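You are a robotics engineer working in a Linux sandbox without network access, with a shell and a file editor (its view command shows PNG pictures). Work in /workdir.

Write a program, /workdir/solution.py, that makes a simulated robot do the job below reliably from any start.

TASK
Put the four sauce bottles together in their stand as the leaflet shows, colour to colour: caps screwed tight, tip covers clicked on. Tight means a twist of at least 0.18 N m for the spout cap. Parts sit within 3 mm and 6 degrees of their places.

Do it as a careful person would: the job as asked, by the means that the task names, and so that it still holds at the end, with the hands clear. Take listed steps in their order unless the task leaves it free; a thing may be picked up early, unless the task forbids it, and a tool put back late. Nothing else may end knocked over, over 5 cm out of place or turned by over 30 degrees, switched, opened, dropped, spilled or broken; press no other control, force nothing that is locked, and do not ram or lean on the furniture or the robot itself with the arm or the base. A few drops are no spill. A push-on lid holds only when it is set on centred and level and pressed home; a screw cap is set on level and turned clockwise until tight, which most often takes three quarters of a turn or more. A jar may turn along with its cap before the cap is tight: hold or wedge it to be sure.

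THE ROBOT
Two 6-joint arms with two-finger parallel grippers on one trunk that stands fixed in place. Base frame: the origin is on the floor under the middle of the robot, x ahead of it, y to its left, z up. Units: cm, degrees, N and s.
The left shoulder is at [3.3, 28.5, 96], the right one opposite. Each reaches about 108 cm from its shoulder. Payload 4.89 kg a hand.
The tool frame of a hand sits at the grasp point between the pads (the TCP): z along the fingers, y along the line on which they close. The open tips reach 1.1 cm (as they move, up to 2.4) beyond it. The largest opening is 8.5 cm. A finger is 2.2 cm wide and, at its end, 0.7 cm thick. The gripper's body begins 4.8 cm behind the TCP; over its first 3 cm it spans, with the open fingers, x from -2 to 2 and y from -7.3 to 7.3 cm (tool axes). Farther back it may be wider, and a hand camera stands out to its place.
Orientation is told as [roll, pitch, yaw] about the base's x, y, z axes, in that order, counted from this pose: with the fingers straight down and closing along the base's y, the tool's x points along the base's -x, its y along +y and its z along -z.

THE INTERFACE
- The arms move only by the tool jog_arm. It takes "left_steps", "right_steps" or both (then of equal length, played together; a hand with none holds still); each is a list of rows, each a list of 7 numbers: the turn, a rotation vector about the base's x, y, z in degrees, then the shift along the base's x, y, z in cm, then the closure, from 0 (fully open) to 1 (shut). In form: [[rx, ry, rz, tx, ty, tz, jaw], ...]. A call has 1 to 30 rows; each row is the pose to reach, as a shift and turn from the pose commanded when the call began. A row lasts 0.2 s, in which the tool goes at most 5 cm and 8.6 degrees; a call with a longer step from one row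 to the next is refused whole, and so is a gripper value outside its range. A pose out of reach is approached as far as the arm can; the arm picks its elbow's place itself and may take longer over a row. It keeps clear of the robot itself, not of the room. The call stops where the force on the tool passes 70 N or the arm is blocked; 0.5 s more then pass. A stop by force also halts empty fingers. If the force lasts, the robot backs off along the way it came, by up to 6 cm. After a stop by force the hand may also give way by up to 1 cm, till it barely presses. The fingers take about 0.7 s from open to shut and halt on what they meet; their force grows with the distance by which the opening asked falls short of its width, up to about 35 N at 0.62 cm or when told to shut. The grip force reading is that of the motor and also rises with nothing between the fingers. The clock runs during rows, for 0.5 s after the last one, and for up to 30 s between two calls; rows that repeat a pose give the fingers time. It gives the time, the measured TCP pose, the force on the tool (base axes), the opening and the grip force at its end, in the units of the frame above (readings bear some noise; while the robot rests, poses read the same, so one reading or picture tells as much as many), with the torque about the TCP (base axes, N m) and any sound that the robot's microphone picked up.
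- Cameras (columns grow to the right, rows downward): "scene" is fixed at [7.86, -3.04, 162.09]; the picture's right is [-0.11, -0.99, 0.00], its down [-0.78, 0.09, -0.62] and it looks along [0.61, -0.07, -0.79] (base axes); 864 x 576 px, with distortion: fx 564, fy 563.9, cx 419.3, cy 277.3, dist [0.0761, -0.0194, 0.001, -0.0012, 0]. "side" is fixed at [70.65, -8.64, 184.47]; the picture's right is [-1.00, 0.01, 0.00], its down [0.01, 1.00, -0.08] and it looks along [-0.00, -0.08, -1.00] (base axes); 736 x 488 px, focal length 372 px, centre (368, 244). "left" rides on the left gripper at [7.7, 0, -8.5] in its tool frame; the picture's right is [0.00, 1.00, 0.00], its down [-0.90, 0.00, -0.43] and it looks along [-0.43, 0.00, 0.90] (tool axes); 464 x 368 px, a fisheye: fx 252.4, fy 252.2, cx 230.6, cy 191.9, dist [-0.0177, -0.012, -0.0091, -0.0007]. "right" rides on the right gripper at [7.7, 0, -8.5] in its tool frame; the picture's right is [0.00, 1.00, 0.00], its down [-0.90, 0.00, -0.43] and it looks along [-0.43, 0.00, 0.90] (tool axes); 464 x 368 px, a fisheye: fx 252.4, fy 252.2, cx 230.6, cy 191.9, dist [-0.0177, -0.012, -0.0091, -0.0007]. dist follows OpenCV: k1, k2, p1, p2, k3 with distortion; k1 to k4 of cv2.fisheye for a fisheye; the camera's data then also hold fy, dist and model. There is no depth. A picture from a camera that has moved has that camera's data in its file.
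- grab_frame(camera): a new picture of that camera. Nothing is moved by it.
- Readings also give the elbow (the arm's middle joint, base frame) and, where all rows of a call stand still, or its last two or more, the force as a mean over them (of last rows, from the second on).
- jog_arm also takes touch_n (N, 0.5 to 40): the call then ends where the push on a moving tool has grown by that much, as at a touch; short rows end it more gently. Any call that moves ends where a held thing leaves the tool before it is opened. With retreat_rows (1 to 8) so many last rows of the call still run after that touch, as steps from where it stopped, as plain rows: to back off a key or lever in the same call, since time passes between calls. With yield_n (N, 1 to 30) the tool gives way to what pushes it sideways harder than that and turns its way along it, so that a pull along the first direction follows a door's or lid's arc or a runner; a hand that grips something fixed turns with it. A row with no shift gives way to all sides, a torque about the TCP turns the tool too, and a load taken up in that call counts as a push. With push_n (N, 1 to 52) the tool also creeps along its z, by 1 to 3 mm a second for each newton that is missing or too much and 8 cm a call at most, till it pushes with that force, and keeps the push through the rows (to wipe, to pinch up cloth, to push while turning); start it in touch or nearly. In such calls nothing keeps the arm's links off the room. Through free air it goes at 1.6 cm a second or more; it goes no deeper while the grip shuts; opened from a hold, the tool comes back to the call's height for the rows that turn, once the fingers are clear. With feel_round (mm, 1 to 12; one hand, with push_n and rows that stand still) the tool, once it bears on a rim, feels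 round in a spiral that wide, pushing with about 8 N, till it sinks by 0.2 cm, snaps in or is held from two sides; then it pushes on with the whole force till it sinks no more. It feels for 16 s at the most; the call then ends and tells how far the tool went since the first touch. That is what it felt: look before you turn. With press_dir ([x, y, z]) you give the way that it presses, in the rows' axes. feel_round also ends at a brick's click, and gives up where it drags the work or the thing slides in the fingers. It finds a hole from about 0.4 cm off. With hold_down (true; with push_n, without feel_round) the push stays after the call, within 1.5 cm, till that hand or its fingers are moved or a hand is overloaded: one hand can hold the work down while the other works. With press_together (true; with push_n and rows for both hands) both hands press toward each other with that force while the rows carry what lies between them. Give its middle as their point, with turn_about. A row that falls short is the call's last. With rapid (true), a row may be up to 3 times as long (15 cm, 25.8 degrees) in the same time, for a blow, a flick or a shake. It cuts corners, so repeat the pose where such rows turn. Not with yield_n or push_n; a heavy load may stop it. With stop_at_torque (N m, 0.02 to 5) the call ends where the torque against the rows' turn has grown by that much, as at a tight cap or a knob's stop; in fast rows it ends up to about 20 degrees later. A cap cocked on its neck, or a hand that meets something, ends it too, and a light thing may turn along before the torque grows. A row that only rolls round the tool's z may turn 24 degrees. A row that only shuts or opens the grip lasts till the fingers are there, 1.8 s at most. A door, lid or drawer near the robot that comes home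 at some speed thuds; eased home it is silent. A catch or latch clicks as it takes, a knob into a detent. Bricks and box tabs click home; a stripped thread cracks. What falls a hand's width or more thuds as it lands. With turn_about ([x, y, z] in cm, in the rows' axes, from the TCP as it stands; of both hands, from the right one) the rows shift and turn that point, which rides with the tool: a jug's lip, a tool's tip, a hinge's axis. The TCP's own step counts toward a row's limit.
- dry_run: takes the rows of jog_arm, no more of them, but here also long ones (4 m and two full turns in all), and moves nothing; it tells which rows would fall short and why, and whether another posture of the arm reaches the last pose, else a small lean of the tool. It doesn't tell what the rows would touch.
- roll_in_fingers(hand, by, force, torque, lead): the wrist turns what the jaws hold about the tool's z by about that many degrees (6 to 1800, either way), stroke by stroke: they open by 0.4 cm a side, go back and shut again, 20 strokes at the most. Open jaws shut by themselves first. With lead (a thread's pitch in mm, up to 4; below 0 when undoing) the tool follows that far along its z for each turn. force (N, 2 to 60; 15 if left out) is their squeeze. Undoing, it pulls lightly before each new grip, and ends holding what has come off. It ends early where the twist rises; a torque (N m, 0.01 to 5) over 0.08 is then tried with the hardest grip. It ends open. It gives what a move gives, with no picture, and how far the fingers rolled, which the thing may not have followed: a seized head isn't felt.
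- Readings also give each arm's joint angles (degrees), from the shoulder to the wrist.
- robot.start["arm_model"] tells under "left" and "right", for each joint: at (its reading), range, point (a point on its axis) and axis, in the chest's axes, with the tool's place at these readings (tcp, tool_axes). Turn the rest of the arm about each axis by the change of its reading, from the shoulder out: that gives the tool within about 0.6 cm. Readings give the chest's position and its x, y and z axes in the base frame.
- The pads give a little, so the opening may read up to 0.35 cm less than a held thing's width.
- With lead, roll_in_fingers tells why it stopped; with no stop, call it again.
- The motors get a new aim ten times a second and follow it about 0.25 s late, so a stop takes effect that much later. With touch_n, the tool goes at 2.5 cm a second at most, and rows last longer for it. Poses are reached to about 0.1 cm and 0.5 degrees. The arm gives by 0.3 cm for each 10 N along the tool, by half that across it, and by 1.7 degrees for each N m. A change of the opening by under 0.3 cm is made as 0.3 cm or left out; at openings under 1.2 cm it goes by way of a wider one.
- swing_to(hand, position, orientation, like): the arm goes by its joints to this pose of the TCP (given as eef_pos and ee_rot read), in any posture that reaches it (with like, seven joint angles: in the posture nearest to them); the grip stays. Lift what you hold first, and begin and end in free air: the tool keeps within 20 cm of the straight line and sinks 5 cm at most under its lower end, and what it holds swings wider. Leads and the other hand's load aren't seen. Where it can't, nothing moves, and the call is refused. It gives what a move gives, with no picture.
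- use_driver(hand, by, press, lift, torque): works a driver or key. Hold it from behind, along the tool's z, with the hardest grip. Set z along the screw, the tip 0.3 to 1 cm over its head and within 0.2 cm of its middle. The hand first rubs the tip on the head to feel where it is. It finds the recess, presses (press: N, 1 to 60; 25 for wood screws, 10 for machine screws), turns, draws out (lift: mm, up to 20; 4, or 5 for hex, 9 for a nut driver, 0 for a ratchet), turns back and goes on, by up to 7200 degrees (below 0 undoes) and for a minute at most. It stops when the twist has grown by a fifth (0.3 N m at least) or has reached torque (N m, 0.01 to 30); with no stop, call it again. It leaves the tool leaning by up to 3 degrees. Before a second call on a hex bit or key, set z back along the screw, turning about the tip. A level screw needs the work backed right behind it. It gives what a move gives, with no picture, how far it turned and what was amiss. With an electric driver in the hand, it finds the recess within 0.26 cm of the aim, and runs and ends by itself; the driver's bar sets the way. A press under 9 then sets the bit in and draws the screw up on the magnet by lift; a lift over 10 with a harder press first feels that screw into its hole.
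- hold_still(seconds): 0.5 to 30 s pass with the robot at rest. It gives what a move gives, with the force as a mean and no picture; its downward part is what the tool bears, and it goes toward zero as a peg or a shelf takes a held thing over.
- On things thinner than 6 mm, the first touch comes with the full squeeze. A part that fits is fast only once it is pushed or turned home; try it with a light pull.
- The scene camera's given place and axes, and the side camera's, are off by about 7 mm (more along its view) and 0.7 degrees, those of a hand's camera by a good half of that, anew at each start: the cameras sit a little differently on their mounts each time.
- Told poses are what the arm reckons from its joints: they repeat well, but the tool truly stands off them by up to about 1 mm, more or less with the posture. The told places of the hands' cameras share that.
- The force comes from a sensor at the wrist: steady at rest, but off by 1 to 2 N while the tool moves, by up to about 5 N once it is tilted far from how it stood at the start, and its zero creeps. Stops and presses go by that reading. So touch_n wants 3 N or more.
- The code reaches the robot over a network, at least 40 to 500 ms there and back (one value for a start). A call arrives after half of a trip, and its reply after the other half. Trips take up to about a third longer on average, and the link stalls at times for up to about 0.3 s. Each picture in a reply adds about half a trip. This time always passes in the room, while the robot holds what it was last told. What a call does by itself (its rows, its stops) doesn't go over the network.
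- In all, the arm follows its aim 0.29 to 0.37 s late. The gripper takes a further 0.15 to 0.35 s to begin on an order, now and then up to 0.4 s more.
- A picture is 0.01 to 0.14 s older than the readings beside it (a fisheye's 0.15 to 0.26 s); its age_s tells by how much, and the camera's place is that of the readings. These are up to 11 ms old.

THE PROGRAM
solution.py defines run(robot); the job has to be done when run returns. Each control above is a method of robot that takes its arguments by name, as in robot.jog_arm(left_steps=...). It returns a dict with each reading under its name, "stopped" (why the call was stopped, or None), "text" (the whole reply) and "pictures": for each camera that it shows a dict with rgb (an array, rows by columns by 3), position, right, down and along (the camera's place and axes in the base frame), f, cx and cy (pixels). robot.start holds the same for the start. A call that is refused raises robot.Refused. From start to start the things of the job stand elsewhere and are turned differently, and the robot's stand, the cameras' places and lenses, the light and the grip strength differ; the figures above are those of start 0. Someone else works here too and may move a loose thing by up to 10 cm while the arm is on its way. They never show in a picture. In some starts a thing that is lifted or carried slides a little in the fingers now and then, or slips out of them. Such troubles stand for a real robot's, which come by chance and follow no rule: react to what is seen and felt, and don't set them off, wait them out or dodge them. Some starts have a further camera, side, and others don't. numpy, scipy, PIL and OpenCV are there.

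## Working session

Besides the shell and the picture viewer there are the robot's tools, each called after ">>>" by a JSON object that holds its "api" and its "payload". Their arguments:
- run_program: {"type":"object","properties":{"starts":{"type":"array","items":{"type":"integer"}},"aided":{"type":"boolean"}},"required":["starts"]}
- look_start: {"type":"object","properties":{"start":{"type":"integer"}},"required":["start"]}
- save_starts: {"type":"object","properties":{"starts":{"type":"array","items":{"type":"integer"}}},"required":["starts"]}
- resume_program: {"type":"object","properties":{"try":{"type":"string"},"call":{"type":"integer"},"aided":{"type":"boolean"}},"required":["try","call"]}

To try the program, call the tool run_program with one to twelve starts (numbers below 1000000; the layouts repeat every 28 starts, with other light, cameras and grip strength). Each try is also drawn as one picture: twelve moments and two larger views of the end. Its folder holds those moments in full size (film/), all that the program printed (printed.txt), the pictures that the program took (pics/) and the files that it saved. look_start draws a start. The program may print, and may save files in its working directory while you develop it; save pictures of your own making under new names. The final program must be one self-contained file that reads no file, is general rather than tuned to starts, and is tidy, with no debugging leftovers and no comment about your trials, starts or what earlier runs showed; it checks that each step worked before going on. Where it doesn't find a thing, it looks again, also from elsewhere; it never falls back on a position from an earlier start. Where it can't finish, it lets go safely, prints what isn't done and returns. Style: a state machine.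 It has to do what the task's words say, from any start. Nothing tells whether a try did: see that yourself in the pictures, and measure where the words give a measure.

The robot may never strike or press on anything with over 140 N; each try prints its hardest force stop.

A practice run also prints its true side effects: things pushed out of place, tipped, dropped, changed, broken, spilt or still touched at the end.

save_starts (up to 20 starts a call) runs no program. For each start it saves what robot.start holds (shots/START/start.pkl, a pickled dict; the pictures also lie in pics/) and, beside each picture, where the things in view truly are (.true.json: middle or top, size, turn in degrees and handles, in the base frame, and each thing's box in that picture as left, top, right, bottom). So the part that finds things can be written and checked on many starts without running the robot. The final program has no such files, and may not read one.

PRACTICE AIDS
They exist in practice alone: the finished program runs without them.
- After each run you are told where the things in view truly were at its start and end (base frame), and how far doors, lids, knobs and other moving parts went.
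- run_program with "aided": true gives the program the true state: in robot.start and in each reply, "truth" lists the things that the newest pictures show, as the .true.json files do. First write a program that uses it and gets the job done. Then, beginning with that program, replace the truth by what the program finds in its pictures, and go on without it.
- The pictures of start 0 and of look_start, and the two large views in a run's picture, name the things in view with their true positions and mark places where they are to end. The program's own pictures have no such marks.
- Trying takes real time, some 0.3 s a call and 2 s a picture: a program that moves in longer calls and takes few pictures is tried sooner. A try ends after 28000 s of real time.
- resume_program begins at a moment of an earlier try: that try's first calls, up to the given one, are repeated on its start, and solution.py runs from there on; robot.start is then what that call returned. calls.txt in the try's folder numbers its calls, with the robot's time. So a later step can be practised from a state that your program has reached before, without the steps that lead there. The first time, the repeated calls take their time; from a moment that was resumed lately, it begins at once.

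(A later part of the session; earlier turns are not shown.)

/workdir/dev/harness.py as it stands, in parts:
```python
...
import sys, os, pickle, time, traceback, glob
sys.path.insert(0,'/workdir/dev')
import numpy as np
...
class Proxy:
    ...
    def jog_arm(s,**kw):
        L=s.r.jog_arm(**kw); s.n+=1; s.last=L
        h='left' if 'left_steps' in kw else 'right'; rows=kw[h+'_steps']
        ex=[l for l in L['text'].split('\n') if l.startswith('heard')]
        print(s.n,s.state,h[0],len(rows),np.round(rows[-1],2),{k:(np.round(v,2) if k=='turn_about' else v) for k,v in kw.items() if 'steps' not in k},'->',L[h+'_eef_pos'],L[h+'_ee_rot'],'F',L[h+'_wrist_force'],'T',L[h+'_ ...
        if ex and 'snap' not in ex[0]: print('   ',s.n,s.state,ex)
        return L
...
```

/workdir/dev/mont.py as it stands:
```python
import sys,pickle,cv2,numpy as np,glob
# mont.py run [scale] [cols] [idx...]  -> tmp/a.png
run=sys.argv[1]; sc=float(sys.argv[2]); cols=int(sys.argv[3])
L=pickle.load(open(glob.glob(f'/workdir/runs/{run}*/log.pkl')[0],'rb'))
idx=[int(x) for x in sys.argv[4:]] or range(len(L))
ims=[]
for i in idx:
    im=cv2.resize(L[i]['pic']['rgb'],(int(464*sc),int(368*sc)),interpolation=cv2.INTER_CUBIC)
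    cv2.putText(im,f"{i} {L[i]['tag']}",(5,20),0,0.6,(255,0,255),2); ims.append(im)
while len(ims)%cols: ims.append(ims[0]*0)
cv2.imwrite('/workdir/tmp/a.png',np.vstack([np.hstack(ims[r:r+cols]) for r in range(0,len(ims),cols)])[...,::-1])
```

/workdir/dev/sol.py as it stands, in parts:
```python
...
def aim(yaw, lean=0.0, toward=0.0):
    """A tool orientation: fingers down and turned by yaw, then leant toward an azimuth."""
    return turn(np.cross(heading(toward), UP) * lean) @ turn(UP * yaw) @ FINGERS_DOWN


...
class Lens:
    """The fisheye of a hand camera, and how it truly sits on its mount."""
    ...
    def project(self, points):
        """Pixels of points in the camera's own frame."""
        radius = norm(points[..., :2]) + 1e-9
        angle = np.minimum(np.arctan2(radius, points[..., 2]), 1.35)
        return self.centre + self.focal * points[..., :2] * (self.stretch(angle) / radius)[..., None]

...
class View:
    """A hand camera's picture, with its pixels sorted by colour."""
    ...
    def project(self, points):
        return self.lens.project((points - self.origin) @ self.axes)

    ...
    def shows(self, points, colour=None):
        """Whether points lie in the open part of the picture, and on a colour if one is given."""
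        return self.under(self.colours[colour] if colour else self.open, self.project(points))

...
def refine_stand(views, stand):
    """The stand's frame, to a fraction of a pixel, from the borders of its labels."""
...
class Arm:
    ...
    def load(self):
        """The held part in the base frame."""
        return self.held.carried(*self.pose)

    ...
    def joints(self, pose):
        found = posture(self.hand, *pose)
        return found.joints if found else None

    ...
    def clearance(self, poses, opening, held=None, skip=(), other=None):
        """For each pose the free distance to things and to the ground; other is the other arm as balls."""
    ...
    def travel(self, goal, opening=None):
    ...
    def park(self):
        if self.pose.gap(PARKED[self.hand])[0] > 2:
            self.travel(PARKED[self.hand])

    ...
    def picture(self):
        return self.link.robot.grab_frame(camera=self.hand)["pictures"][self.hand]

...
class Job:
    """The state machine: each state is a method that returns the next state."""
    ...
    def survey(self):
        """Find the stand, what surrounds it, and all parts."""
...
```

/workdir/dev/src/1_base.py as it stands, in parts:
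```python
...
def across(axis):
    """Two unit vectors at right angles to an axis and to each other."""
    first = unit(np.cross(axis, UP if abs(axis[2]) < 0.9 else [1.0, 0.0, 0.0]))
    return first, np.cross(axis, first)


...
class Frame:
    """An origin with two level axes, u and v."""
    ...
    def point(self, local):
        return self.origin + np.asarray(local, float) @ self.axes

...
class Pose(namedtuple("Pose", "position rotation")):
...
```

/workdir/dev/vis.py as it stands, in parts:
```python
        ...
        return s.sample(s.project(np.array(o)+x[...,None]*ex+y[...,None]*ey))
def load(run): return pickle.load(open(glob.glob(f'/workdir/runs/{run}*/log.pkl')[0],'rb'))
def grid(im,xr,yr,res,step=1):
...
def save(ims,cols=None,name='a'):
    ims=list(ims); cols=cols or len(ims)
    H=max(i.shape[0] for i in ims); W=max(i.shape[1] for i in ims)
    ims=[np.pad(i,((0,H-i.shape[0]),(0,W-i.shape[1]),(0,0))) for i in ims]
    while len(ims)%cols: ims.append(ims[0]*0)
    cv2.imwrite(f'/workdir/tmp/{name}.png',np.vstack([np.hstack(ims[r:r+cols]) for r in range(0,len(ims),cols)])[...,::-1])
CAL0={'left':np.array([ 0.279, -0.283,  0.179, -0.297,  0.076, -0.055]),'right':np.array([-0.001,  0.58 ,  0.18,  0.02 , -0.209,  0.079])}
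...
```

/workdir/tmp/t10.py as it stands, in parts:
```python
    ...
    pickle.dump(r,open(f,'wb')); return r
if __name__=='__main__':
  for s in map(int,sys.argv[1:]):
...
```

```bash
cd /workdir; cat > dev/m.py <<'E'
import sys,pickle,cv2,numpy as np,glob,os
sys.path.insert(0,'/workdir/dev'); import sol as S
np.set_printoptions(precision=2,suppress=True,linewidth=200)
def rundir(run): return sorted(glob.glob(f'/workdir/runs/{run}*'))[0]
def entries(run): return [pickle.load(open(f,'rb')) for f in sorted(glob.glob(rundir(run)+'/log/[0-9]*.pkl'))]
def entry(run,n): return pickle.load(open(rundir(run)+f'/log/{n:04d}.pkl','rb'))
def pose(e):
    h=e['cam']; return S.Pose(np.array(e['read'][h+'_eef_pos']),S.Rotation.from_euler('xyz',e['read'][h+'_ee_rot'],degrees=True).as_matrix()@S.FINGERS_DOWN)
def view(e):
    l=S.Lens(e['pic'])
    if e['mount']: l.mount,l.white=e['mount']
    return S.View(e['pic'],l,e['read'][e['cam']+'_opening'])
def save(ims,cols,name='a'):
    ims=list(ims); H=max(i.shape[0] for i in ims); W=max(i.shape[1] for i in ims)
    ims=[np.pad(i,((0,H-i.shape[0]),(0,W-i.shape[1]),(0,0))) for i in ims]
    cols=min(cols,len(ims))
    while len(ims)%cols: ims.append(ims[0]*0)
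    cv2.imwrite(f'/workdir/tmp/{name}.png',np.vstack([np.hstack(ims[r:r+cols]) for r in range(0,len(ims),cols)])[...,::-1])
def show(e,sc=1,parts=(),pts=None,centre=None,half=60,g=0.8):
    v=view(e); im=(255*(e['pic']['rgb']/255)**g).astype('u1'); o=np.zeros(2)
    if centre is not None:
        c=v.project(np.array(centre,float)).round().astype(int); c=np.clip(c,half,[464-half,368-half]); o=c-half; im=im[o[1]:o[1]+2*half,o[0]:o[0]+2*half]
    im=cv2.resize(im,None,fx=sc,fy=sc,interpolation=cv2.INTER_CUBIC)
    P=[]
    for p in parts:
        a,b=S.across(p.axis); t=np.radians(np.arange(0,360,10))[:,None]
        rings=[(r,h) for r,h in p.shape.outline if r>0] if p.kind!='seal' else [(1.8,.25),(2.3,.25)]
        P+=[p.point(h)+r*(a*np.cos(t)+b*np.sin(t)) for r,h in rings]
    if pts is not None: P.append(np.reshape(pts,(-1,3)))
    if P:
        for q in (v.project(np.vstack(P))-o+0.5)*sc-0.5: cv2.circle(im,tuple(int(round(x)) for x in q),0 if sc<2 else 1,(255,0,255),-1)
    cv2.putText(im,e['tag'],(5,14),0,0.45,(0,255,0),1); return im
if __name__=='__main__':
    run=sys.argv[1]; sc=float(sys.argv[2]); cols=int(sys.argv[3]); ns=[int(x) for x in sys.argv[4:]]
    E=[entry(run,n) for n in ns] if ns else entries(run)
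    save([show(e,sc) for e in E],cols)
E
cut -c1-230 runs/027*/trace.txt | sed -n 1,45p; python dev/m.py 027 1.3 3 22 24 31
```

```text
1 survey r 6 [ 0.    0.    0.   -3.    0.    8.37  0.  ] {} -> [50.04, -33.26, 110.02] [0.0, 0.0, 0.0] F [-0.1, -0.4, -0.7] T [0.05, -0.01, 0.01] w 8.53   t 1.9
2 survey l 5 [ 0.    0.    0.   -3.    0.    7.28  0.  ] {} -> [62.67, 16.47, 110.0] [0.0, -0.1, 0.0] F [-0.1, -0.7, 0.2] T [0.09, 0.01, 0.0] w 8.53   t 3.7
3 survey r 14 [  0.     0.     0.   -20.05 -21.75   1.98   0.  ] {} -> [30.1, -55.0, 112.01] [0.0, 0.0, 0.0] F [0.2, 0.1, -0.4] T [-0.02, 0.03, 0.0] w 8.53   t 7.2
4 survey l 9 [ -0.04   0.09  45.   -18.66   7.53  -3.01   0.  ] {} -> [43.95, 24.0, 106.98] [0.0, 0.1, 44.9] F [-0.3, -0.6, -0.1] T [0.08, -0.05, -0.01] w 8.53   t 9.7
5 survey picture left
6 survey l 7 [  0.05  -0.09 -34.9   14.05   4.     0.02   0.  ] {} -> [58.1, 28.03, 107.0] [-0.1, 0.1, 10.2] F [-0.3, -0.1, -0.3] T [0.0, -0.04, -0.01] w 8.53   t 12.0
7 survey picture left
8 survey l 9 [  0.11  -0.09 -10.2    3.9  -22.03   0.     0.  ] {} -> [61.93, 5.92, 107.03] [0.1, -0.2, -0.1] F [-0.6, -0.3, -0.3] T [0.04, -0.06, -0.01] w 8.53   t 14.6
9 survey picture left
10 survey l 20 [ -0.04   0.2    0.07 -20.83  46.02   7.74   0.  ] {} -> [41.09, 52.01, 114.73] [-0.1, -0.1, -0.1] F [0.1, -0.4, -0.1] T [0.06, 0.02, -0.01] w 8.53   t 19.8
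11 survey l 9 [  0.1    0.1    0.1  -11.09   2.99  -2.73   0.  ] {} -> [30.04, 55.03, 112.08] [-0.1, 0.0, -0.1] F [0.3, -0.2, 0.1] T [0.02, 0.05, 0.0] w 8.53   t 22.3
12 survey r 20 [ 0.   -0.   40.91 22.89 38.36 -3.55  0.  ] {} -> [52.91, -16.63, 108.47] [0.0, 0.0, 40.9] F [-0.3, 0.3, 0.3] T [-0.04, -0.04, 0.01] w 8.53   t 27.0
13 survey r 4 [ 0.    0.    4.1  -0.91  6.63 -1.47  0.  ] {} -> [52.02, -10.03, 106.97] [0.1, -0.1, 45.0] F [-0.3, 0.5, 0.2] T [-0.07, -0.02, -0.01] w 8.53   t 28.5
14 survey picture right
15 survey r 8 [-0.14  0.   -0.   17.98 -5.97  0.03  0.  ] {} -> [70.04, -16.01, 107.03] [0.1, -0.1, 45.0] F [-0.4, 0.1, -0.3] T [-0.02, -0.06, 0.01] w 8.53   t 30.9
16 survey picture right
17 survey r 9 [ -0.14   0.04 -35.     5.96 -19.99  -0.03   0.  ] {} -> [75.97, -35.95, 106.98] [-0.1, 0.4, 10.0] F [-0.2, 0.8, -0.2] T [-0.13, -0.03, 0.0] w 8.53   t 33.5
18 survey picture right
19 survey r 8 [  0.1  -20.5  -19.77  10.03  13.95   0.02   0.  ] {} -> [86.03, -22.04, 106.95] [-0.1, -20.4, -9.9] F [0.7, 0.0, -1.2] T [0.01, 0.02, 0.0] w 8.53   t 36.0
20 survey picture right
21 find_part r 20 [ -3.53  20.51  39.49 -36.21  41.29 -13.35   0.  ] {} -> [49.8, 19.23, 93.6] [0.0, 0.3, 29.8] F [0.0, 0.4, -0.2] T [-0.07, 0.0, 0.0] w 8.53   t 51.5
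22 find_part picture right
23 pick_up r 5 [ 0.18 -0.24 15.34 -3.05 -1.51 -2.47  0.36] {} -> [46.76, 17.71, 91.17] [-0.2, -0.2, 45.1] F [0.0, 0.4, 0.0] T [-0.05, 0.02, 0.0] w 5.51   t 53.5
24 pick_up picture right
25 pick_up r 2 [-0.    0.28  0.04 -0.07 -0.05 -0.04  0.36] {} -> [46.68, 17.72, 91.07] [0.2, 0.2, 45.1] F [0.2, 0.4, -0.2] T [-0.06, 0.01, 0.0] w 5.51   t 55.0
26 pick_up r 2 [ 0.   -0.28  0.04  0.01 -0.06  0.06  0.36] {} -> [46.66, 17.65, 91.17] [-0.2, -0.2, 45.6] F [-0.4, 0.5, -0.5] T [-0.11, -0.07, 0.0] w 5.51   t 56.1
27 pick_up r 2 [-0.    0.28 -0.46  0.03  0.01 -0.04  0.36] {} -> [46.67, 17.65, 91.16] [0.2, 0.2, 45.1] F [-0.5, 0.1, -0.1] T [-0.03, -0.07, 0.0] w 5.51   t 57.2
28 pick_up r 5 [ 0.   -0.28  0.04  0.02  0.01 -4.53  0.36] {'touch_n': 6.0} -> [46.72, 17.66, 86.6] [-0.2, -0.1, 45.1] F [-0.1, 0.1, 0.2] T [-0.02, -0.01, 0.04] w 5.51   t 59.9
29 pick_up r 3 [0. 0. 0. 0. 0. 0. 1.] {} -> [46.72, 17.66, 86.63] [-0.1, -0.2, 45.1] F [-0.1, 0.2, 0.8] T [-0.02, -0.03, 0.04] w 3.39   t 61.8
30 pick_up r 4 [0.  0.  0.  0.  0.  4.5 1. ] {} -> [46.72, 17.63, 91.12] [-0.2, -0.1, 45.1] F [-0.6, 0.1, -0.8] T [-0.02, -0.08, -0.01] w 3.39   t 63.3
31 bring r 17 [  0.07   0.21  -0.29  12.26 -16.64   1.21   1.  ] {} -> [59.0, 1.04, 92.29] [0.1, -0.2, 44.6] F [-0.2, 0.4, 0.1] T [-0.04, -0.04, 0.03] w 3.39   t 67.4
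32 bring picture right
33 recover r 3 [0. 0. 0. 0. 0. 3. 1.] {} -> [58.97, 1.01, 95.27] [0.1, -0.1, 44.6] F [0.0, 0.3, -0.5] T [-0.06, 0.02, 0.0] w 3.39   t 69.3
34 set_aside r 15 [-0.14  0.01 -4.6  -8.64 16.92 -4.04  1.  ] {} -> [50.35, 17.91, 91.25] [-0.1, -0.1, 40.1] F [-0.2, 0.3, 0.0] T [-0.05, -0.02, 0.01] w 3.39   t 73.1
35 set_aside r 8 [ 0.   0.   0.  -0.  -0.  -3.3  1. ] {'touch_n': 4} -> [50.35, 17.92, 87.99] [0.0, -0.1, 40.1] F [-0.5, 0.2, -0.1] T [-0.01, -0.07, 0.01] w 3.39   t 75.4
36 set_aside r 12 [ 0.   0.   0.  -0.  -0.  -1.6  1. ] {'touch_n': 4} -> [50.34, 17.93, 86.64] [0.0, -0.1, 40.1] F [0.2, 0.4, 0.6] T [-0.05, 0.03, 0.02] w 3.39 stopped in row 12 (right hand): the force on the tool changed by as mu
37 set_aside r 3 [0.   0.   0.   0.   0.   0.   0.36] {} -> [50.34, 17.93, 86.63] [0.0, -0.1, 40.1] F [0.1, 0.0, 0.1] T [-0.01, 0.02, 0.01] w 5.48   t 80.3
38 set_aside r 4 [ 0.    0.    0.   -0.   -0.    4.5   0.36] {} -> [50.32, 17.94, 91.17] [0.0, -0.1, 40.1] F [-0.2, 0.4, -0.4] T [-0.08, -0.03, -0.01] w 5.48   t 81.9
39 find_part r 4 [ -0.06   0.08 -10.1    3.04   1.74   2.43   0.3 ] {} -> [53.38, 19.67, 93.55] [-0.1, 0.0, 30.1] F [-0.2, 0.0, 0.0] T [-0.02, -0.02, 0.0] w 5.97   t 83.6
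40 find_part picture right
41 pick_up r 5 [ 0.08  0.06 15.04 -3.07 -1.69 -2.42  0.36] {} -> [50.25, 17.99, 91.16] [0.0, -0.1, 44.9] F [0.5, 0.3, 0.3] T [-0.05, 0.07, 0.03] w 5.48   t 85.6
42 pick_up picture right
43 pick_up r 2 [-0.07  0.07  0.24  0.05 -0.06 -0.03  0.36] {} -> [50.35, 17.99, 91.14] [0.0, -0.1, 45.4] F [-0.2, 0.4, 0.0] T [-0.07, -0.02, 0.03] w 5.48   t 87.0
44 pick_up r 2 [-0.07  0.07 -0.26 -0.05 -0.06 -0.01  0.36] {} -> [50.36, 17.85, 91.13] [0.4, 0.2, 44.8] F [-0.3, 0.6, 0.3] T [-0.09, -0.03, 0.01] w 5.48   t 88.1
45 pick_up r 2 [-0.14 -0.42  0.34 -0.06  0.08  0.    0.36] {} -> [50.26, 17.94, 91.1] [-0.4, 0.3, 45.4] F [-0.3, 0.5, -0.1] T [-0.07, -0.03, 0.01] w 5.48   t 89.2Traceback (most recent call last):
  File "/workdir/dev/m.py", line 35, in <module>
    E=[entry(run,n) for n in ns] if ns else entries(run)
       ~~~~~^^^^^^^
  File "/workdir/dev/m.py", line 6, in entry
    def entry(run,n): return pickle.load(open(rundir(run)+f'/log/{n:04d}.pkl','rb'))
                                         ~~~~^^^^^^^^^^^^^^^^^^^^^^^^^^^^^^^^^^^^^^
FileNotFoundError: [Errno 2] No such file or directory: '/workdir/runs/027_start0/log/0031.pkl'
```

```bash
cd /workdir; python dev/m.py 027 1.3 3 22 24 32
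```

```text
(no output)
```

View /workdir/tmp/a.png

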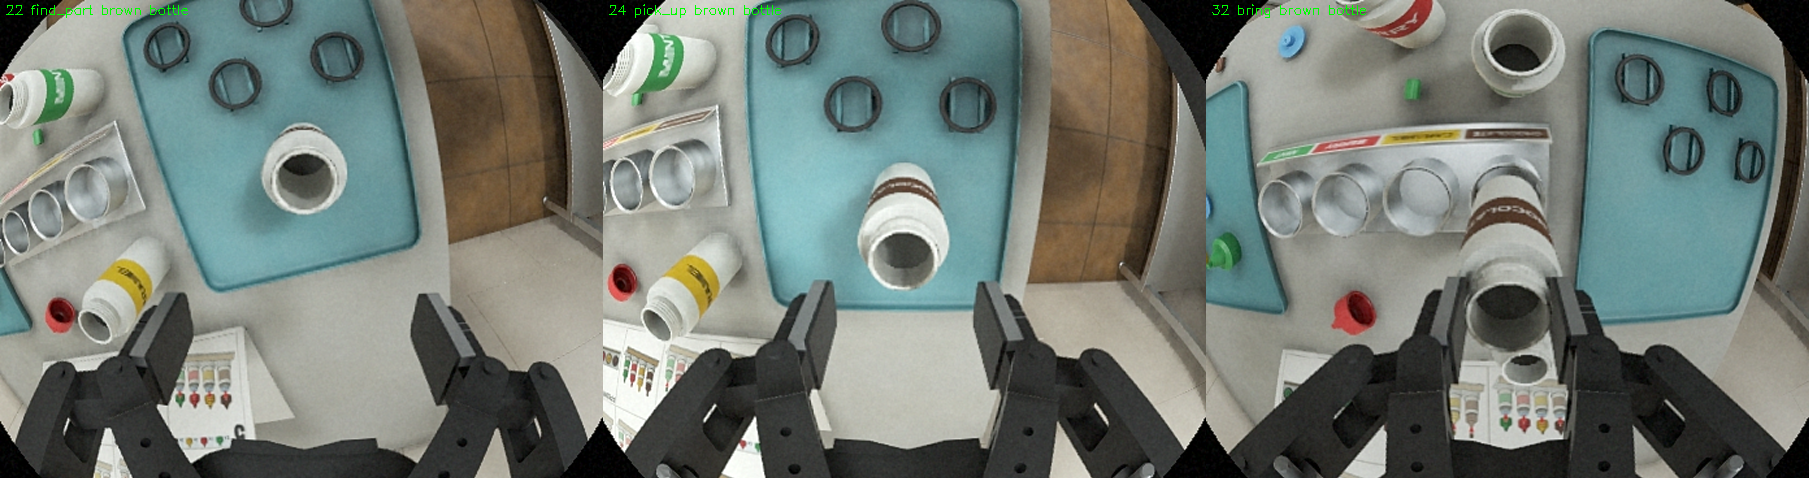

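```bash
cd /workdir; cat > tmp/c1.py <<'E'
import sys; sys.path.insert(0,'/workdir/dev')
from m import *
e=entry('027',32); v=view(e); r=e['room']; print(r.stand.origin,r.stand.yaw,r.order,e['mount'])
st=S.refine_stand([v],r.stand); print(st.origin,st.yaw)
print([v.shows(l,c).mean() for l,c in zip(st.point(S.LABEL_SPOTS),r.order)])
T=S.Frame([66,-7,72],-45)
pts=[T.point(l+np.array([a*3.2,0,0])+b*0.7*S.LABEL_UPWARD) for l in S.STAND_LABELS for a in(-1,-.5,0,.5,1) for b in(-1,1)]
t=np.radians(np.arange(0,360,10))
pts+=[T.point(c+[2.78*np.cos(a),2.78*np.sin(a),4.8]) for c in S.CUPS for a in t]
im=show(e,5,pts=np.array(pts))
save([im[400:1000,150:1400]],1)
for t in e['truth']: print(t)
E
python tmp/c1.py
```

```text
[65.99 -7.06 72.  ] -45.18927990731157 ['brown', 'yellow', 'red', 'green'] (array([-0.08,  0.43,  0.19,  0.24,  0.01, -0.16]), array([1.01, 1.02, 0.96], dtype=float32))
[65.83 -7.11 72.  ] -44.93927990731157
[np.float64(0.5), np.float64(0.5), np.float64(0.6), np.float64(0.4)]
{'name': 'bottle stand', 'centre': [66.0, -7.0, 74.4], 'size': [28.8, 10.0, 4.8], 'yaw': -45.0, 'tilt': 0, 'foot_top_z': [72.0, 76.8]}
{'name': 'chocolate bottle', 'centre': [59.1, 1.2, 84.8], 'size': [5.0, 5.0, 13.0], 'yaw': -45.0, 'tilt': 0, 'foot_top_z': [78.3, 91.3]}
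{'name': 'neck seal', 'centre': [38.0, 16.0, 73.6], 'size': [4.6, 4.6, 0.5], 'yaw': -45.0, 'tilt': 0, 'foot_top_z': [73.4, 73.9]}
{'name': 'drip valve', 'centre': [62.1, -25.6, 73.0], 'size': [3.5, 3.5, 2.0], 'yaw': 165.0, 'tilt': 0, 'foot_top_z': [72.0, 73.9]}
{'name': 'caramel bottle', 'centre': [64.9, 8.7, 78.5], 'size': [5.0, 5.0, 13.0], 'yaw': 49.0, 'tilt': 0, 'foot_top_z': [72.0, 85.0]}
{'name': 'neck seal', 'centre': [44.4, 9.6, 73.6], 'size': [4.6, 4.6, 0.5], 'yaw': -45.0, 'tilt': 0, 'foot_top_z': [73.4, 73.9]}
{'name': 'drip valve', 'centre': [86.5, -27.5, 73.6], 'size': [3.5, 3.5, 2.0], 'yaw': -45.0, 'tilt': 0, 'foot_top_z': [72.6, 74.5]}
{'name': 'berry bottle', 'centre': [53.5, -15.3, 78.5], 'size': [5.0, 5.0, 13.0], 'yaw': 121.0, 'tilt': 0, 'foot_top_z': [72.0, 85.0]}
{'name': 'neck seal', 'centre': [36.6, 8.2, 73.6], 'size': [4.6, 4.6, 0.5], 'yaw': -45.0, 'tilt': 0, 'foot_top_z': [73.4, 73.9]}
{'name': 'drip valve', 'centre': [76.3, -43.0, 73.0], 'size': [3.5, 3.5, 2.0], 'yaw': -115.0, 'tilt': 0, 'foot_top_z': [72.0, 73.9]}
{'name': 'mint bottle', 'centre': [51.2, -5.9, 78.5], 'size': [5.0, 5.0, 13.0], 'yaw': -128.0, 'tilt': 0, 'foot_top_z': [72.0, 85.0]}
{'name': 'neck seal', 'centre': [43.7, 1.8, 73.6], 'size': [4.6, 4.6, 0.5], 'yaw': -45.0, 'tilt': 0, 'foot_top_z': [73.4, 73.9]}
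{'name': 'drip valve', 'centre': [94.5, -45.8, 73.0], 'size': [3.5, 3.5, 2.0], 'yaw': -3.0, 'tilt': 0, 'foot_top_z': [72.0, 73.9]}
{'name': 'spout cap', 'centre': [100.8, -42.3, 73.7], 'size': [4.5, 4.5, 5.5], 'yaw': -49.0, 'tilt': 121, 'foot_top_z': [70.3, 77.0]}
{'name': 'tip cover', 'centre': [70.1, -36.2, 72.7], 'size': [1.4, 1.4, 1.8], 'yaw': 132.0, 'tilt': 90, 'foot_top_z': [71.7, 73.7]}
{'name': 'spout cap', 'centre': [96.0, -26.4, 75.3], 'size': [4.5, 4.5, 5.5], 'yaw': -45.0, 'tilt': 0, 'foot_top_z': [72.6, 78.1]}
```

View /workdir/tmp/a.png

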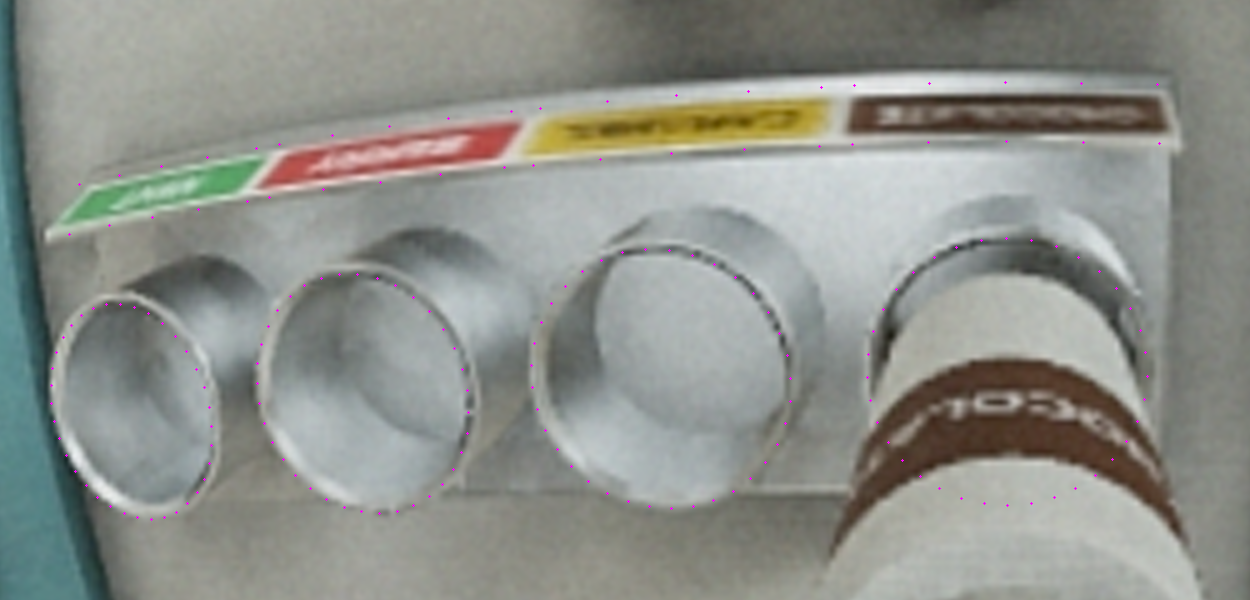

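```bash
cd /workdir; cat > tmp/c2.py <<'E'
import sys; sys.path.insert(0,'/workdir/dev')
from m import *
import vis
from scipy.optimize import minimize
E=[]
for run in ('003','004','005','007'):
    try: L=vis.load(run)
    except Exception as x: print(run,x); continue
    print(run,[(i,e['tag'],e['cam']) for i,e in enumerate(L)])
E
python tmp/c2.py; python dev/mont.py 004 0.8 5
```

```text
003 list index out of range
004 [(0, 'seals', 'left'), (1, 'seal close', 'left'), (2, 'bottle', 'left'), (3, 'stand', 'left'), (4, 'stand', 'right'), (5, 'valve', 'right'), (6, 'cover', 'right'), (7, 'cover', 'right')]
005 [(0, 'half', 'right'), (1, 'valve', 'right'), (2, 'valve', 'left'), (3, 'valve', 'right'), (4, 'cover', 'right'), (5, 'cover', 'left'), (6, 'cover', 'right'), (7, 'cap', 'right'), (8, 'cap', 'left'), (9, 'cap', 'right')]
007 [(0, 'held', 'left'), (1, 'bottle', 'right'), (2, 'bottle', 'right'), (3, 'set', 'left'), (4, 'held', 'left'), (5, 'set', 'left'), (6, 'held', 'left')]
```

View /workdir/tmp/a.png

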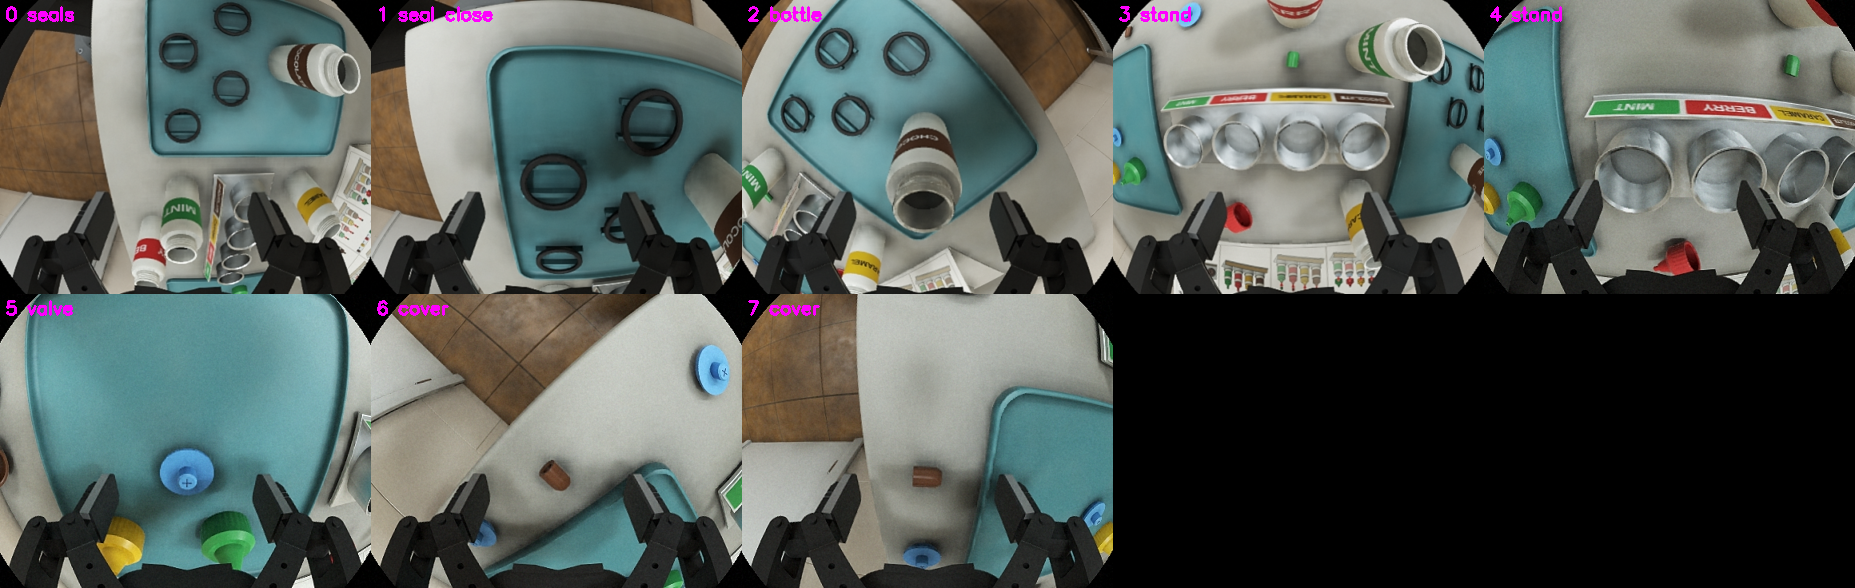

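```bash
cd /workdir; cat > solution.py <<'E'
import sys; sys.path.insert(0,'/workdir/dev')
import harness as H, sol as S, numpy as np
def run(robot):
    P=H.Proxy(robot); job=S.Job(P); P.job=job; P.state='survey'; job.survey(); r=job.room
    seals=np.array([p.middle for p in r.loose if p.kind=='seal']); c=seals.mean(0)
    def shot(a,pose,tag):
        P.state=tag
        if a.joints(pose) is None or a.clearance([pose],8.53).min()<1: print('skip',tag); return
        try: a.travel(pose,8.53); a.picture()
        except S.Setback as s: print(s)
    for a in job.arms:
        a.other.park()
        for z in (7,17):
            for yaw in (-90,0,90,170):
                R=S.aim(yaw); shot(a,S.Pose(c-R@[0.5,0,z],R),'seals')
        for u,lean,d in ((-7,0,20),(7,0,20),(0,25,14),(0,45,18),(0,-20,14)):
            R=S.aim(r.stand.yaw+90,lean,r.stand.yaw+90); shot(a,S.Pose(r.stand.point([u,-3,2])-R@[-1,0,d],R),'stand')
E
```

```text
(no output)
```

>>> {"api": "run_program", "payload": {"starts": [0,29,31,33,35,36], "aided": true}}

```text
start 0: the program ran to its end; ended at 189 s after 85 calls; force stops 0; side effects: none; picture: runs/028_start0/film.png
truly, at the start (base frame, cm): bottle stand middle [66.0, -7.0, 74.4], turned -45.0 degrees; chocolate bottle middle [46.9, 17.7, 79.1], turned -45.0 degrees; neck seal middle [38.0, 16.0, 73.6], turned -45.0 degrees; drip valve middle [62.1, -25.6, 73.0], turned 165.0 degrees; caramel bottle middle [64.9, 8.7, 78.5], turned 49.0 degrees; neck seal middle [44.4, 9.6, 73.6], turned -45.0 degrees; drip valve middle [86.5, -27.5, 73.6], turned -45.0 degrees; berry bottle middle [53.5, -15.3, 78.5], turned 121.0 degrees; neck seal middle [36.6, 8.2, 73.6], turned -45.0 degrees; drip valve middle [76.3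, -43.0, 73.0], turned -115.0 degrees; mint bottle middle [51.2, -5.9, 78.5], turned -128.0 degrees; neck seal middle [43.7, 1.8, 73.6], turned -45.0 degrees; drip valve middle [94.5, -45.8, 73.0], turned -3.0 degrees; spout cap middle [100.8, -42.3, 73.7], turned -49.0 degrees; tip cover middle [70.1, -36.2, 72.7], turned 132.0 degrees; spout cap middle [96.0, -26.4, 75.3], turned -45.0 degrees
truly, at the end (base frame, cm): bottle stand middle [66.0, -7.0, 74.4], turned -45.0 degrees; chocolate bottle middle [46.9, 17.7, 79.1], turned -45.0 degrees; neck seal middle [38.0, 16.0, 73.6], turned -45.0 degrees; drip valve middle [62.1, -25.6, 73.0], turned 165.0 degrees; caramel bottle middle [64.9, 8.7, 78.5], turned 49.0 degrees; neck seal middle [44.4, 9.6, 73.6], turned -45.0 degrees; drip valve middle [86.5, -27.5, 73.6], turned -45.0 degrees; berry bottle middle [53.5, -15.3, 78.5], turned 121.0 degrees; neck seal middle [36.6, 8.2, 73.6], turned -45.0 degrees; drip valve middle [76.3, -43.0, 73.0], turned -115.0 degrees; mint bottle middle [51.2, -5.9, 78.5], turned -128.0 degrees; neck seal middle [43.7, 1.8, 73.6], turned -45.0 degrees; drip valve middle [94.5, -45.8, 73.0], turned -3.0 degrees; spout cap middle [100.8, -42.3, 73.7], turned -49.0 degrees; tip cover middle [70.1, -36.2, 72.7], turned 132.0 degrees; spout cap middle [96.0, -26.4, 75.3], turned -45.0 degrees
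skip stand
skip stand

start 29: the program ran to its end; ended at 163 s after 79 calls; force stops 0; side effects: none; picture: runs/028_start29/film.png
truly, at the start (base frame, cm): bottle stand middle [72.6, 8.2, 74.4], turned -48.0 degrees; chocolate bottle middle [54.0, 31.9, 79.1], turned -45.0 degrees; neck seal middle [45.1, 30.1, 73.6], turned -45.0 degrees; drip valve middle [90.5, -34.0, 73.0], turned -66.0 degrees; caramel bottle middle [63.8, 31.7, 79.1], turned 30.0 degrees; neck seal middle [51.5, 23.7, 73.6], turned -45.0 degrees; drip valve middle [95.0, -11.4, 73.6], turned -45.0 degrees; berry bottle middle [72.6, 24.3, 78.5], turned -144.0 degrees; neck seal middle [43.7, 22.3, 73.6], turned -45.0 degrees; drip valve middle [70.1, -9.9, 73.0], turned 79.0 degrees; mint bottle middle [64.9, 50.7, 78.5], turned -89.0 degrees; neck seal middle [50.8, 16.0, 73.6], turned -45.0 degrees; drip valve middle [75.1, -13.3, 73.0], turned 149.0 degrees; spout cap middle [88.6, 14.4, 73.7], turned -78.0 degrees; tip cover middle [83.9, -24.8, 72.7], turned -28.0 degrees; spout cap middle [104.6, -10.3, 75.3], turned -45.0 degrees
truly, at the end (base frame, cm): bottle stand middle [72.6, 8.2, 74.4], turned -48.0 degrees; chocolate bottle middle [54.0, 31.9, 79.1], turned -45.0 degrees; neck seal middle [45.1, 30.1, 73.6], turned -45.0 degrees; drip valve middle [90.5, -34.0, 73.0], turned -66.0 degrees; caramel bottle middle [63.8, 31.7, 79.1], turned 30.0 degrees; neck seal middle [51.5, 23.7, 73.6], turned -45.0 degrees; drip valve middle [95.0, -11.4, 73.6], turned -45.0 degrees; berry bottle middle [72.6, 24.3, 78.5], turned -144.0 degrees; neck seal middle [43.7, 22.3, 73.6], turned -45.0 degrees; drip valve middle [70.1, -9.9, 73.0], turned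 79.0 degrees; mint bottle middle [64.9, 50.7, 78.5], turned -89.0 degrees; neck seal middle [50.8, 16.0, 73.6], turned -45.0 degrees; drip valve middle [75.1, -13.3, 73.0], turned 149.0 degrees; spout cap middle [88.6, 14.4, 73.7], turned -78.0 degrees; tip cover middle [83.9, -24.8, 72.7], turned -28.0 degrees; spout cap middle [104.6, -10.3, 75.3], turned -45.0 degrees
skip stand
skip seals
skip seals

start 31: the program ran to its end; ended at 222 s after 89 calls; force stops 0; side effects: none; picture: runs/028_start31/film.png
truly, at the start (base frame, cm): bottle stand middle [66.0, -7.0, 74.4], turned -45.0 degrees; chocolate bottle middle [46.9, 17.7, 79.1], turned -45.0 degrees; neck seal middle [38.0, 16.0, 73.6], turned -45.0 degrees; drip valve middle [84.5, -51.0, 73.0], turned 133.0 degrees; caramel bottle middle [41.8, 22.1, 79.1], turned 142.0 degrees; neck seal middle [44.4, 9.6, 73.6], turned -45.0 degrees; drip valve middle [86.5, -27.5, 73.6], turned -45.0 degrees; berry bottle middle [61.8, 35.0, 78.5], turned 25.0 degrees; neck seal middle [36.6, 8.2, 73.6], turned -45.0 degrees; drip valve middle [77.3, -40.4, 73.3], turned -34.0 degrees; mint bottle middle [34.4, 0.6, 78.5], turned 38.0 degrees; neck seal middle [43.7, 1.8, 73.6], turned -45.0 degrees; drip valve middle [94.3, -44.3, 73.0], turned 103.0 degrees; spout cap middle [78.6, -5.9, 73.7], turned -86.0 degrees; tip cover middle [63.5, -26.1, 72.7], turned 120.0 degrees; spout cap middle [108.6, -17.4, 74.2], turned 151.0 degrees
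truly, at the end (base frame, cm): bottle stand middle [66.0, -7.0, 74.4], turned -45.0 degrees; chocolate bottle middle [46.9, 17.7, 79.1], turned -45.0 degrees; neck seal middle [38.0, 16.0, 73.6], turned -45.0 degrees; drip valve middle [84.5, -51.0, 73.0], turned 133.0 degrees; caramel bottle middle [41.8, 22.1, 79.1], turned 142.0 degrees; neck seal middle [44.4, 9.6, 73.6], turned -45.0 degrees; drip valve middle [86.5, -27.5, 73.6], turned -45.0 degrees; berry bottle middle [61.8, 35.0, 78.5], turned 25.0 degrees; neck seal middle [36.6, 8.2, 73.6], turned -45.0 degrees; drip valve middle [77.3, -40.4, 73.3], turned -34.0 degrees; mint bottle middle [34.4, 0.6, 78.5], turned 38.0 degrees; neck seal middle [43.7, 1.8, 73.6], turned -45.0 degrees; drip valve middle [94.3, -44.3, 73.0], turned 103.0 degrees; spout cap middle [78.6, -5.9, 73.7], turned -86.0 degrees; tip cover middle [63.5, -26.1, 72.7], turned 120.0 degrees; spout cap middle [108.6, -17.4, 74.2], turned 151.0 degrees

start 33: the program ran to its end; ended at 224 s after 87 calls; force stops 0; side effects: none; picture: runs/028_start33/film.png
truly, at the start (base frame, cm): bottle stand middle [75.7, -11.1, 74.4], turned -45.0 degrees; chocolate bottle middle [57.5, 14.2, 79.1], turned -45.0 degrees; neck seal middle [48.6, 12.4, 73.6], turned -45.0 degrees; drip valve middle [96.8, -55.5, 73.0], turned 78.0 degrees; caramel bottle middle [59.5, 22.8, 79.1], turned -45.0 degrees; neck seal middle [55.0, 6.1, 73.6], turned -45.0 degrees; drip valve middle [97.1, -31.0, 73.6], turned -45.0 degrees; berry bottle middle [65.7, -19.8, 78.5], turned -94.0 degrees; neck seal middle [47.2, 4.7, 73.6], turned -45.0 degrees; drip valve middle [76.7, -27.6, 73.0], turned 51.0 degrees; mint bottle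 middle [79.9, 1.8, 78.5], turned 141.0 degrees; neck seal middle [54.3, -1.7, 73.6], turned -45.0 degrees; drip valve middle [97.4, -37.8, 73.6], turned -45.0 degrees; spout cap middle [105.9, -22.2, 75.3], turned -45.0 degrees; tip cover middle [76.0, -32.8, 72.7], turned 53.0 degrees; spout cap middle [105.0, -48.3, 74.2], turned 162.0 degrees
truly, at the end (base frame, cm): bottle stand middle [75.7, -11.1, 74.4], turned -45.0 degrees; chocolate bottle middle [57.5, 14.2, 79.1], turned -45.0 degrees; neck seal middle [48.6, 12.4, 73.6], turned -45.0 degrees; drip valve middle [96.8, -55.5, 73.0], turned 78.0 degrees; caramel bottle middle [59.5, 22.8, 79.1], turned -45.0 degrees; neck seal middle [55.0, 6.1, 73.6], turned -45.0 degrees; drip valve middle [97.1, -31.0, 73.6], turned -45.0 degrees; berry bottle middle [65.7, -19.8, 78.5], turned -94.0 degrees; neck seal middle [47.2, 4.7, 73.6], turned -45.0 degrees; drip valve middle [76.7, -27.6, 73.0], turned 51.0 degrees; mint bottle middle [79.9, 1.8, 78.5], turned 141.0 degrees; neck seal middle [54.3, -1.7, 73.6], turned -45.0 degrees; drip valve middle [97.4, -37.8, 73.6], turned -45.0 degrees; spout cap middle [105.9, -22.2, 75.3], turned -45.0 degrees; tip cover middle [76.0, -32.8, 72.7], turned 53.0 degrees; spout cap middle [105.0, -48.3, 74.2], turned 162.0 degrees
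skip stand

start 35: the program ran to its end; ended at 221 s after 85 calls; force stops 0; side effects: none; picture: runs/028_start35/film.png
truly, at the start (base frame, cm): bottle stand middle [69.5, -3.5, 74.4], turned -45.0 degrees; chocolate bottle middle [50.4, 21.3, 79.1], turned -45.0 degrees; neck seal middle [41.6, 19.5, 73.6], turned -45.0 degrees; drip valve middle [85.1, -18.3, 73.6], turned -45.0 degrees; caramel bottle middle [39.3, 1.9, 78.5], turned 121.0 degrees; neck seal middle [47.9, 13.1, 73.6], turned -45.0 degrees; drip valve middle [90.0, -24.0, 73.6], turned -45.0 degrees; berry bottle middle [55.6, -12.0, 78.5], turned -104.0 degrees; neck seal middle [40.2, 11.7, 73.6], turned -45.0 degrees; drip valve middle [70.8, -30.3, 73.0], turned 109.0 degrees; mint bottle middle [82.5, 3.4, 78.5], turned -61.0 degrees; neck seal middle [47.2, 5.4, 73.6], turned -45.0 degrees; drip valve middle [76.2, -37.1, 73.0], turned 80.0 degrees; spout cap middle [98.9, -15.2, 75.3], turned -45.0 degrees; tip cover middle [66.7, -12.7, 72.7], turned 74.0 degrees; spout cap middle [105.6, -31.7, 74.2], turned -18.0 degrees
truly, at the end (base frame, cm): bottle stand middle [69.5, -3.5, 74.4], turned -45.0 degrees; chocolate bottle middle [50.4, 21.3, 79.1], turned -45.0 degrees; neck seal middle [41.6, 19.5, 73.6], turned -45.0 degrees; drip valve middle [85.1, -18.3, 73.6], turned -45.0 degrees; caramel bottle middle [39.3, 1.9, 78.5], turned 121.0 degrees; neck seal middle [47.9, 13.1, 73.6], turned -45.0 degrees; drip valve middle [90.0, -24.0, 73.6], turned -45.0 degrees; berry bottle middle [55.6, -12.0, 78.5], turned -104.0 degrees; neck seal middle [40.2, 11.7, 73.6], turned -45.0 degrees; drip valve middle [70.8, -30.3, 73.0], turned 109.0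 degrees; mint bottle middle [82.5, 3.4, 78.5], turned -61.0 degrees; neck seal middle [47.2, 5.4, 73.6], turned -45.0 degrees; drip valve middle [76.2, -37.1, 73.0], turned 80.0 degrees; spout cap middle [98.9, -15.2, 75.3], turned -45.0 degrees; tip cover middle [66.7, -12.7, 72.7], turned 74.0 degrees; spout cap middle [105.6, -31.7, 74.2], turned -18.0 degrees
skip stand
skip stand

start 36: the program ran to its end; ended at 201 s after 89 calls; force stops 0; side effects: none; picture: runs/028_start36/film.png
truly, at the start (base frame, cm): bottle stand middle [68.4, -4.2, 74.4], turned -41.0 degrees; chocolate bottle middle [50.4, 21.3, 79.1], turned -45.0 degrees; neck seal middle [41.6, 19.5, 73.6], turned -45.0 degrees; drip valve middle [85.6, 4.2, 73.0], turned 39.0 degrees; caramel bottle middle [76.0, 14.7, 78.5], turned 87.0 degrees; neck seal middle [47.9, 13.1, 73.6], turned -45.0 degrees; drip valve middle [90.0, -24.0, 73.6], turned -45.0 degrees; berry bottle middle [45.2, -4.8, 78.5], turned 83.0 degrees; neck seal middle [40.2, 11.7, 73.6], turned -45.0 degrees; drip valve middle [67.6, -18.0, 73.0], turned -169.0 degrees; mint bottle middle [34.2, 5.6, 78.5], turned -177.0 degrees; neck seal middle [47.2, 5.4, 73.6], turned -45.0 degrees; drip valve middle [90.4, -30.7, 73.6], turned -45.0 degrees; spout cap middle [89.9, -48.8, 73.7], turned -146.0 degrees; tip cover middle [97.0, -36.5, 72.7], turned -112.0 degrees; spout cap middle [105.5, -33.4, 74.2], turned 11.0 degrees
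truly, at the end (base frame, cm): bottle stand middle [68.4, -4.2, 74.4], turned -41.0 degrees; chocolate bottle middle [50.4, 21.3, 79.1], turned -45.0 degrees; neck seal middle [41.6, 19.5, 73.6], turned -45.0 degrees; drip valve middle [85.6, 4.2, 73.0], turned 39.0 degrees; caramel bottle middle [76.0, 14.7, 78.5], turned 87.0 degrees; neck seal middle [47.9, 13.1, 73.6], turned -45.0 degrees; drip valve middle [90.0, -24.0, 73.6], turned -45.0 degrees; berry bottle middle [45.2, -4.8, 78.5], turned 83.0 degrees; neck seal middle [40.2, 11.7, 73.6], turned -45.0 degrees; drip valve middle [67.6, -18.0, 73.0], turned -169.0 degrees; mint bottle middle [34.2, 5.6, 78.5], turned -177.0 degrees; neck seal middle [47.2, 5.4, 73.6], turned -45.0 degrees; drip valve middle [90.4, -30.7, 73.6], turned -45.0 degrees; spout cap middle [89.9, -48.8, 73.7], turned -146.0 degrees; tip cover middle [97.0, -36.5, 72.7], turned -112.0 degrees; spout cap middle [105.5, -33.4, 74.2], turned 11.0 degrees
```

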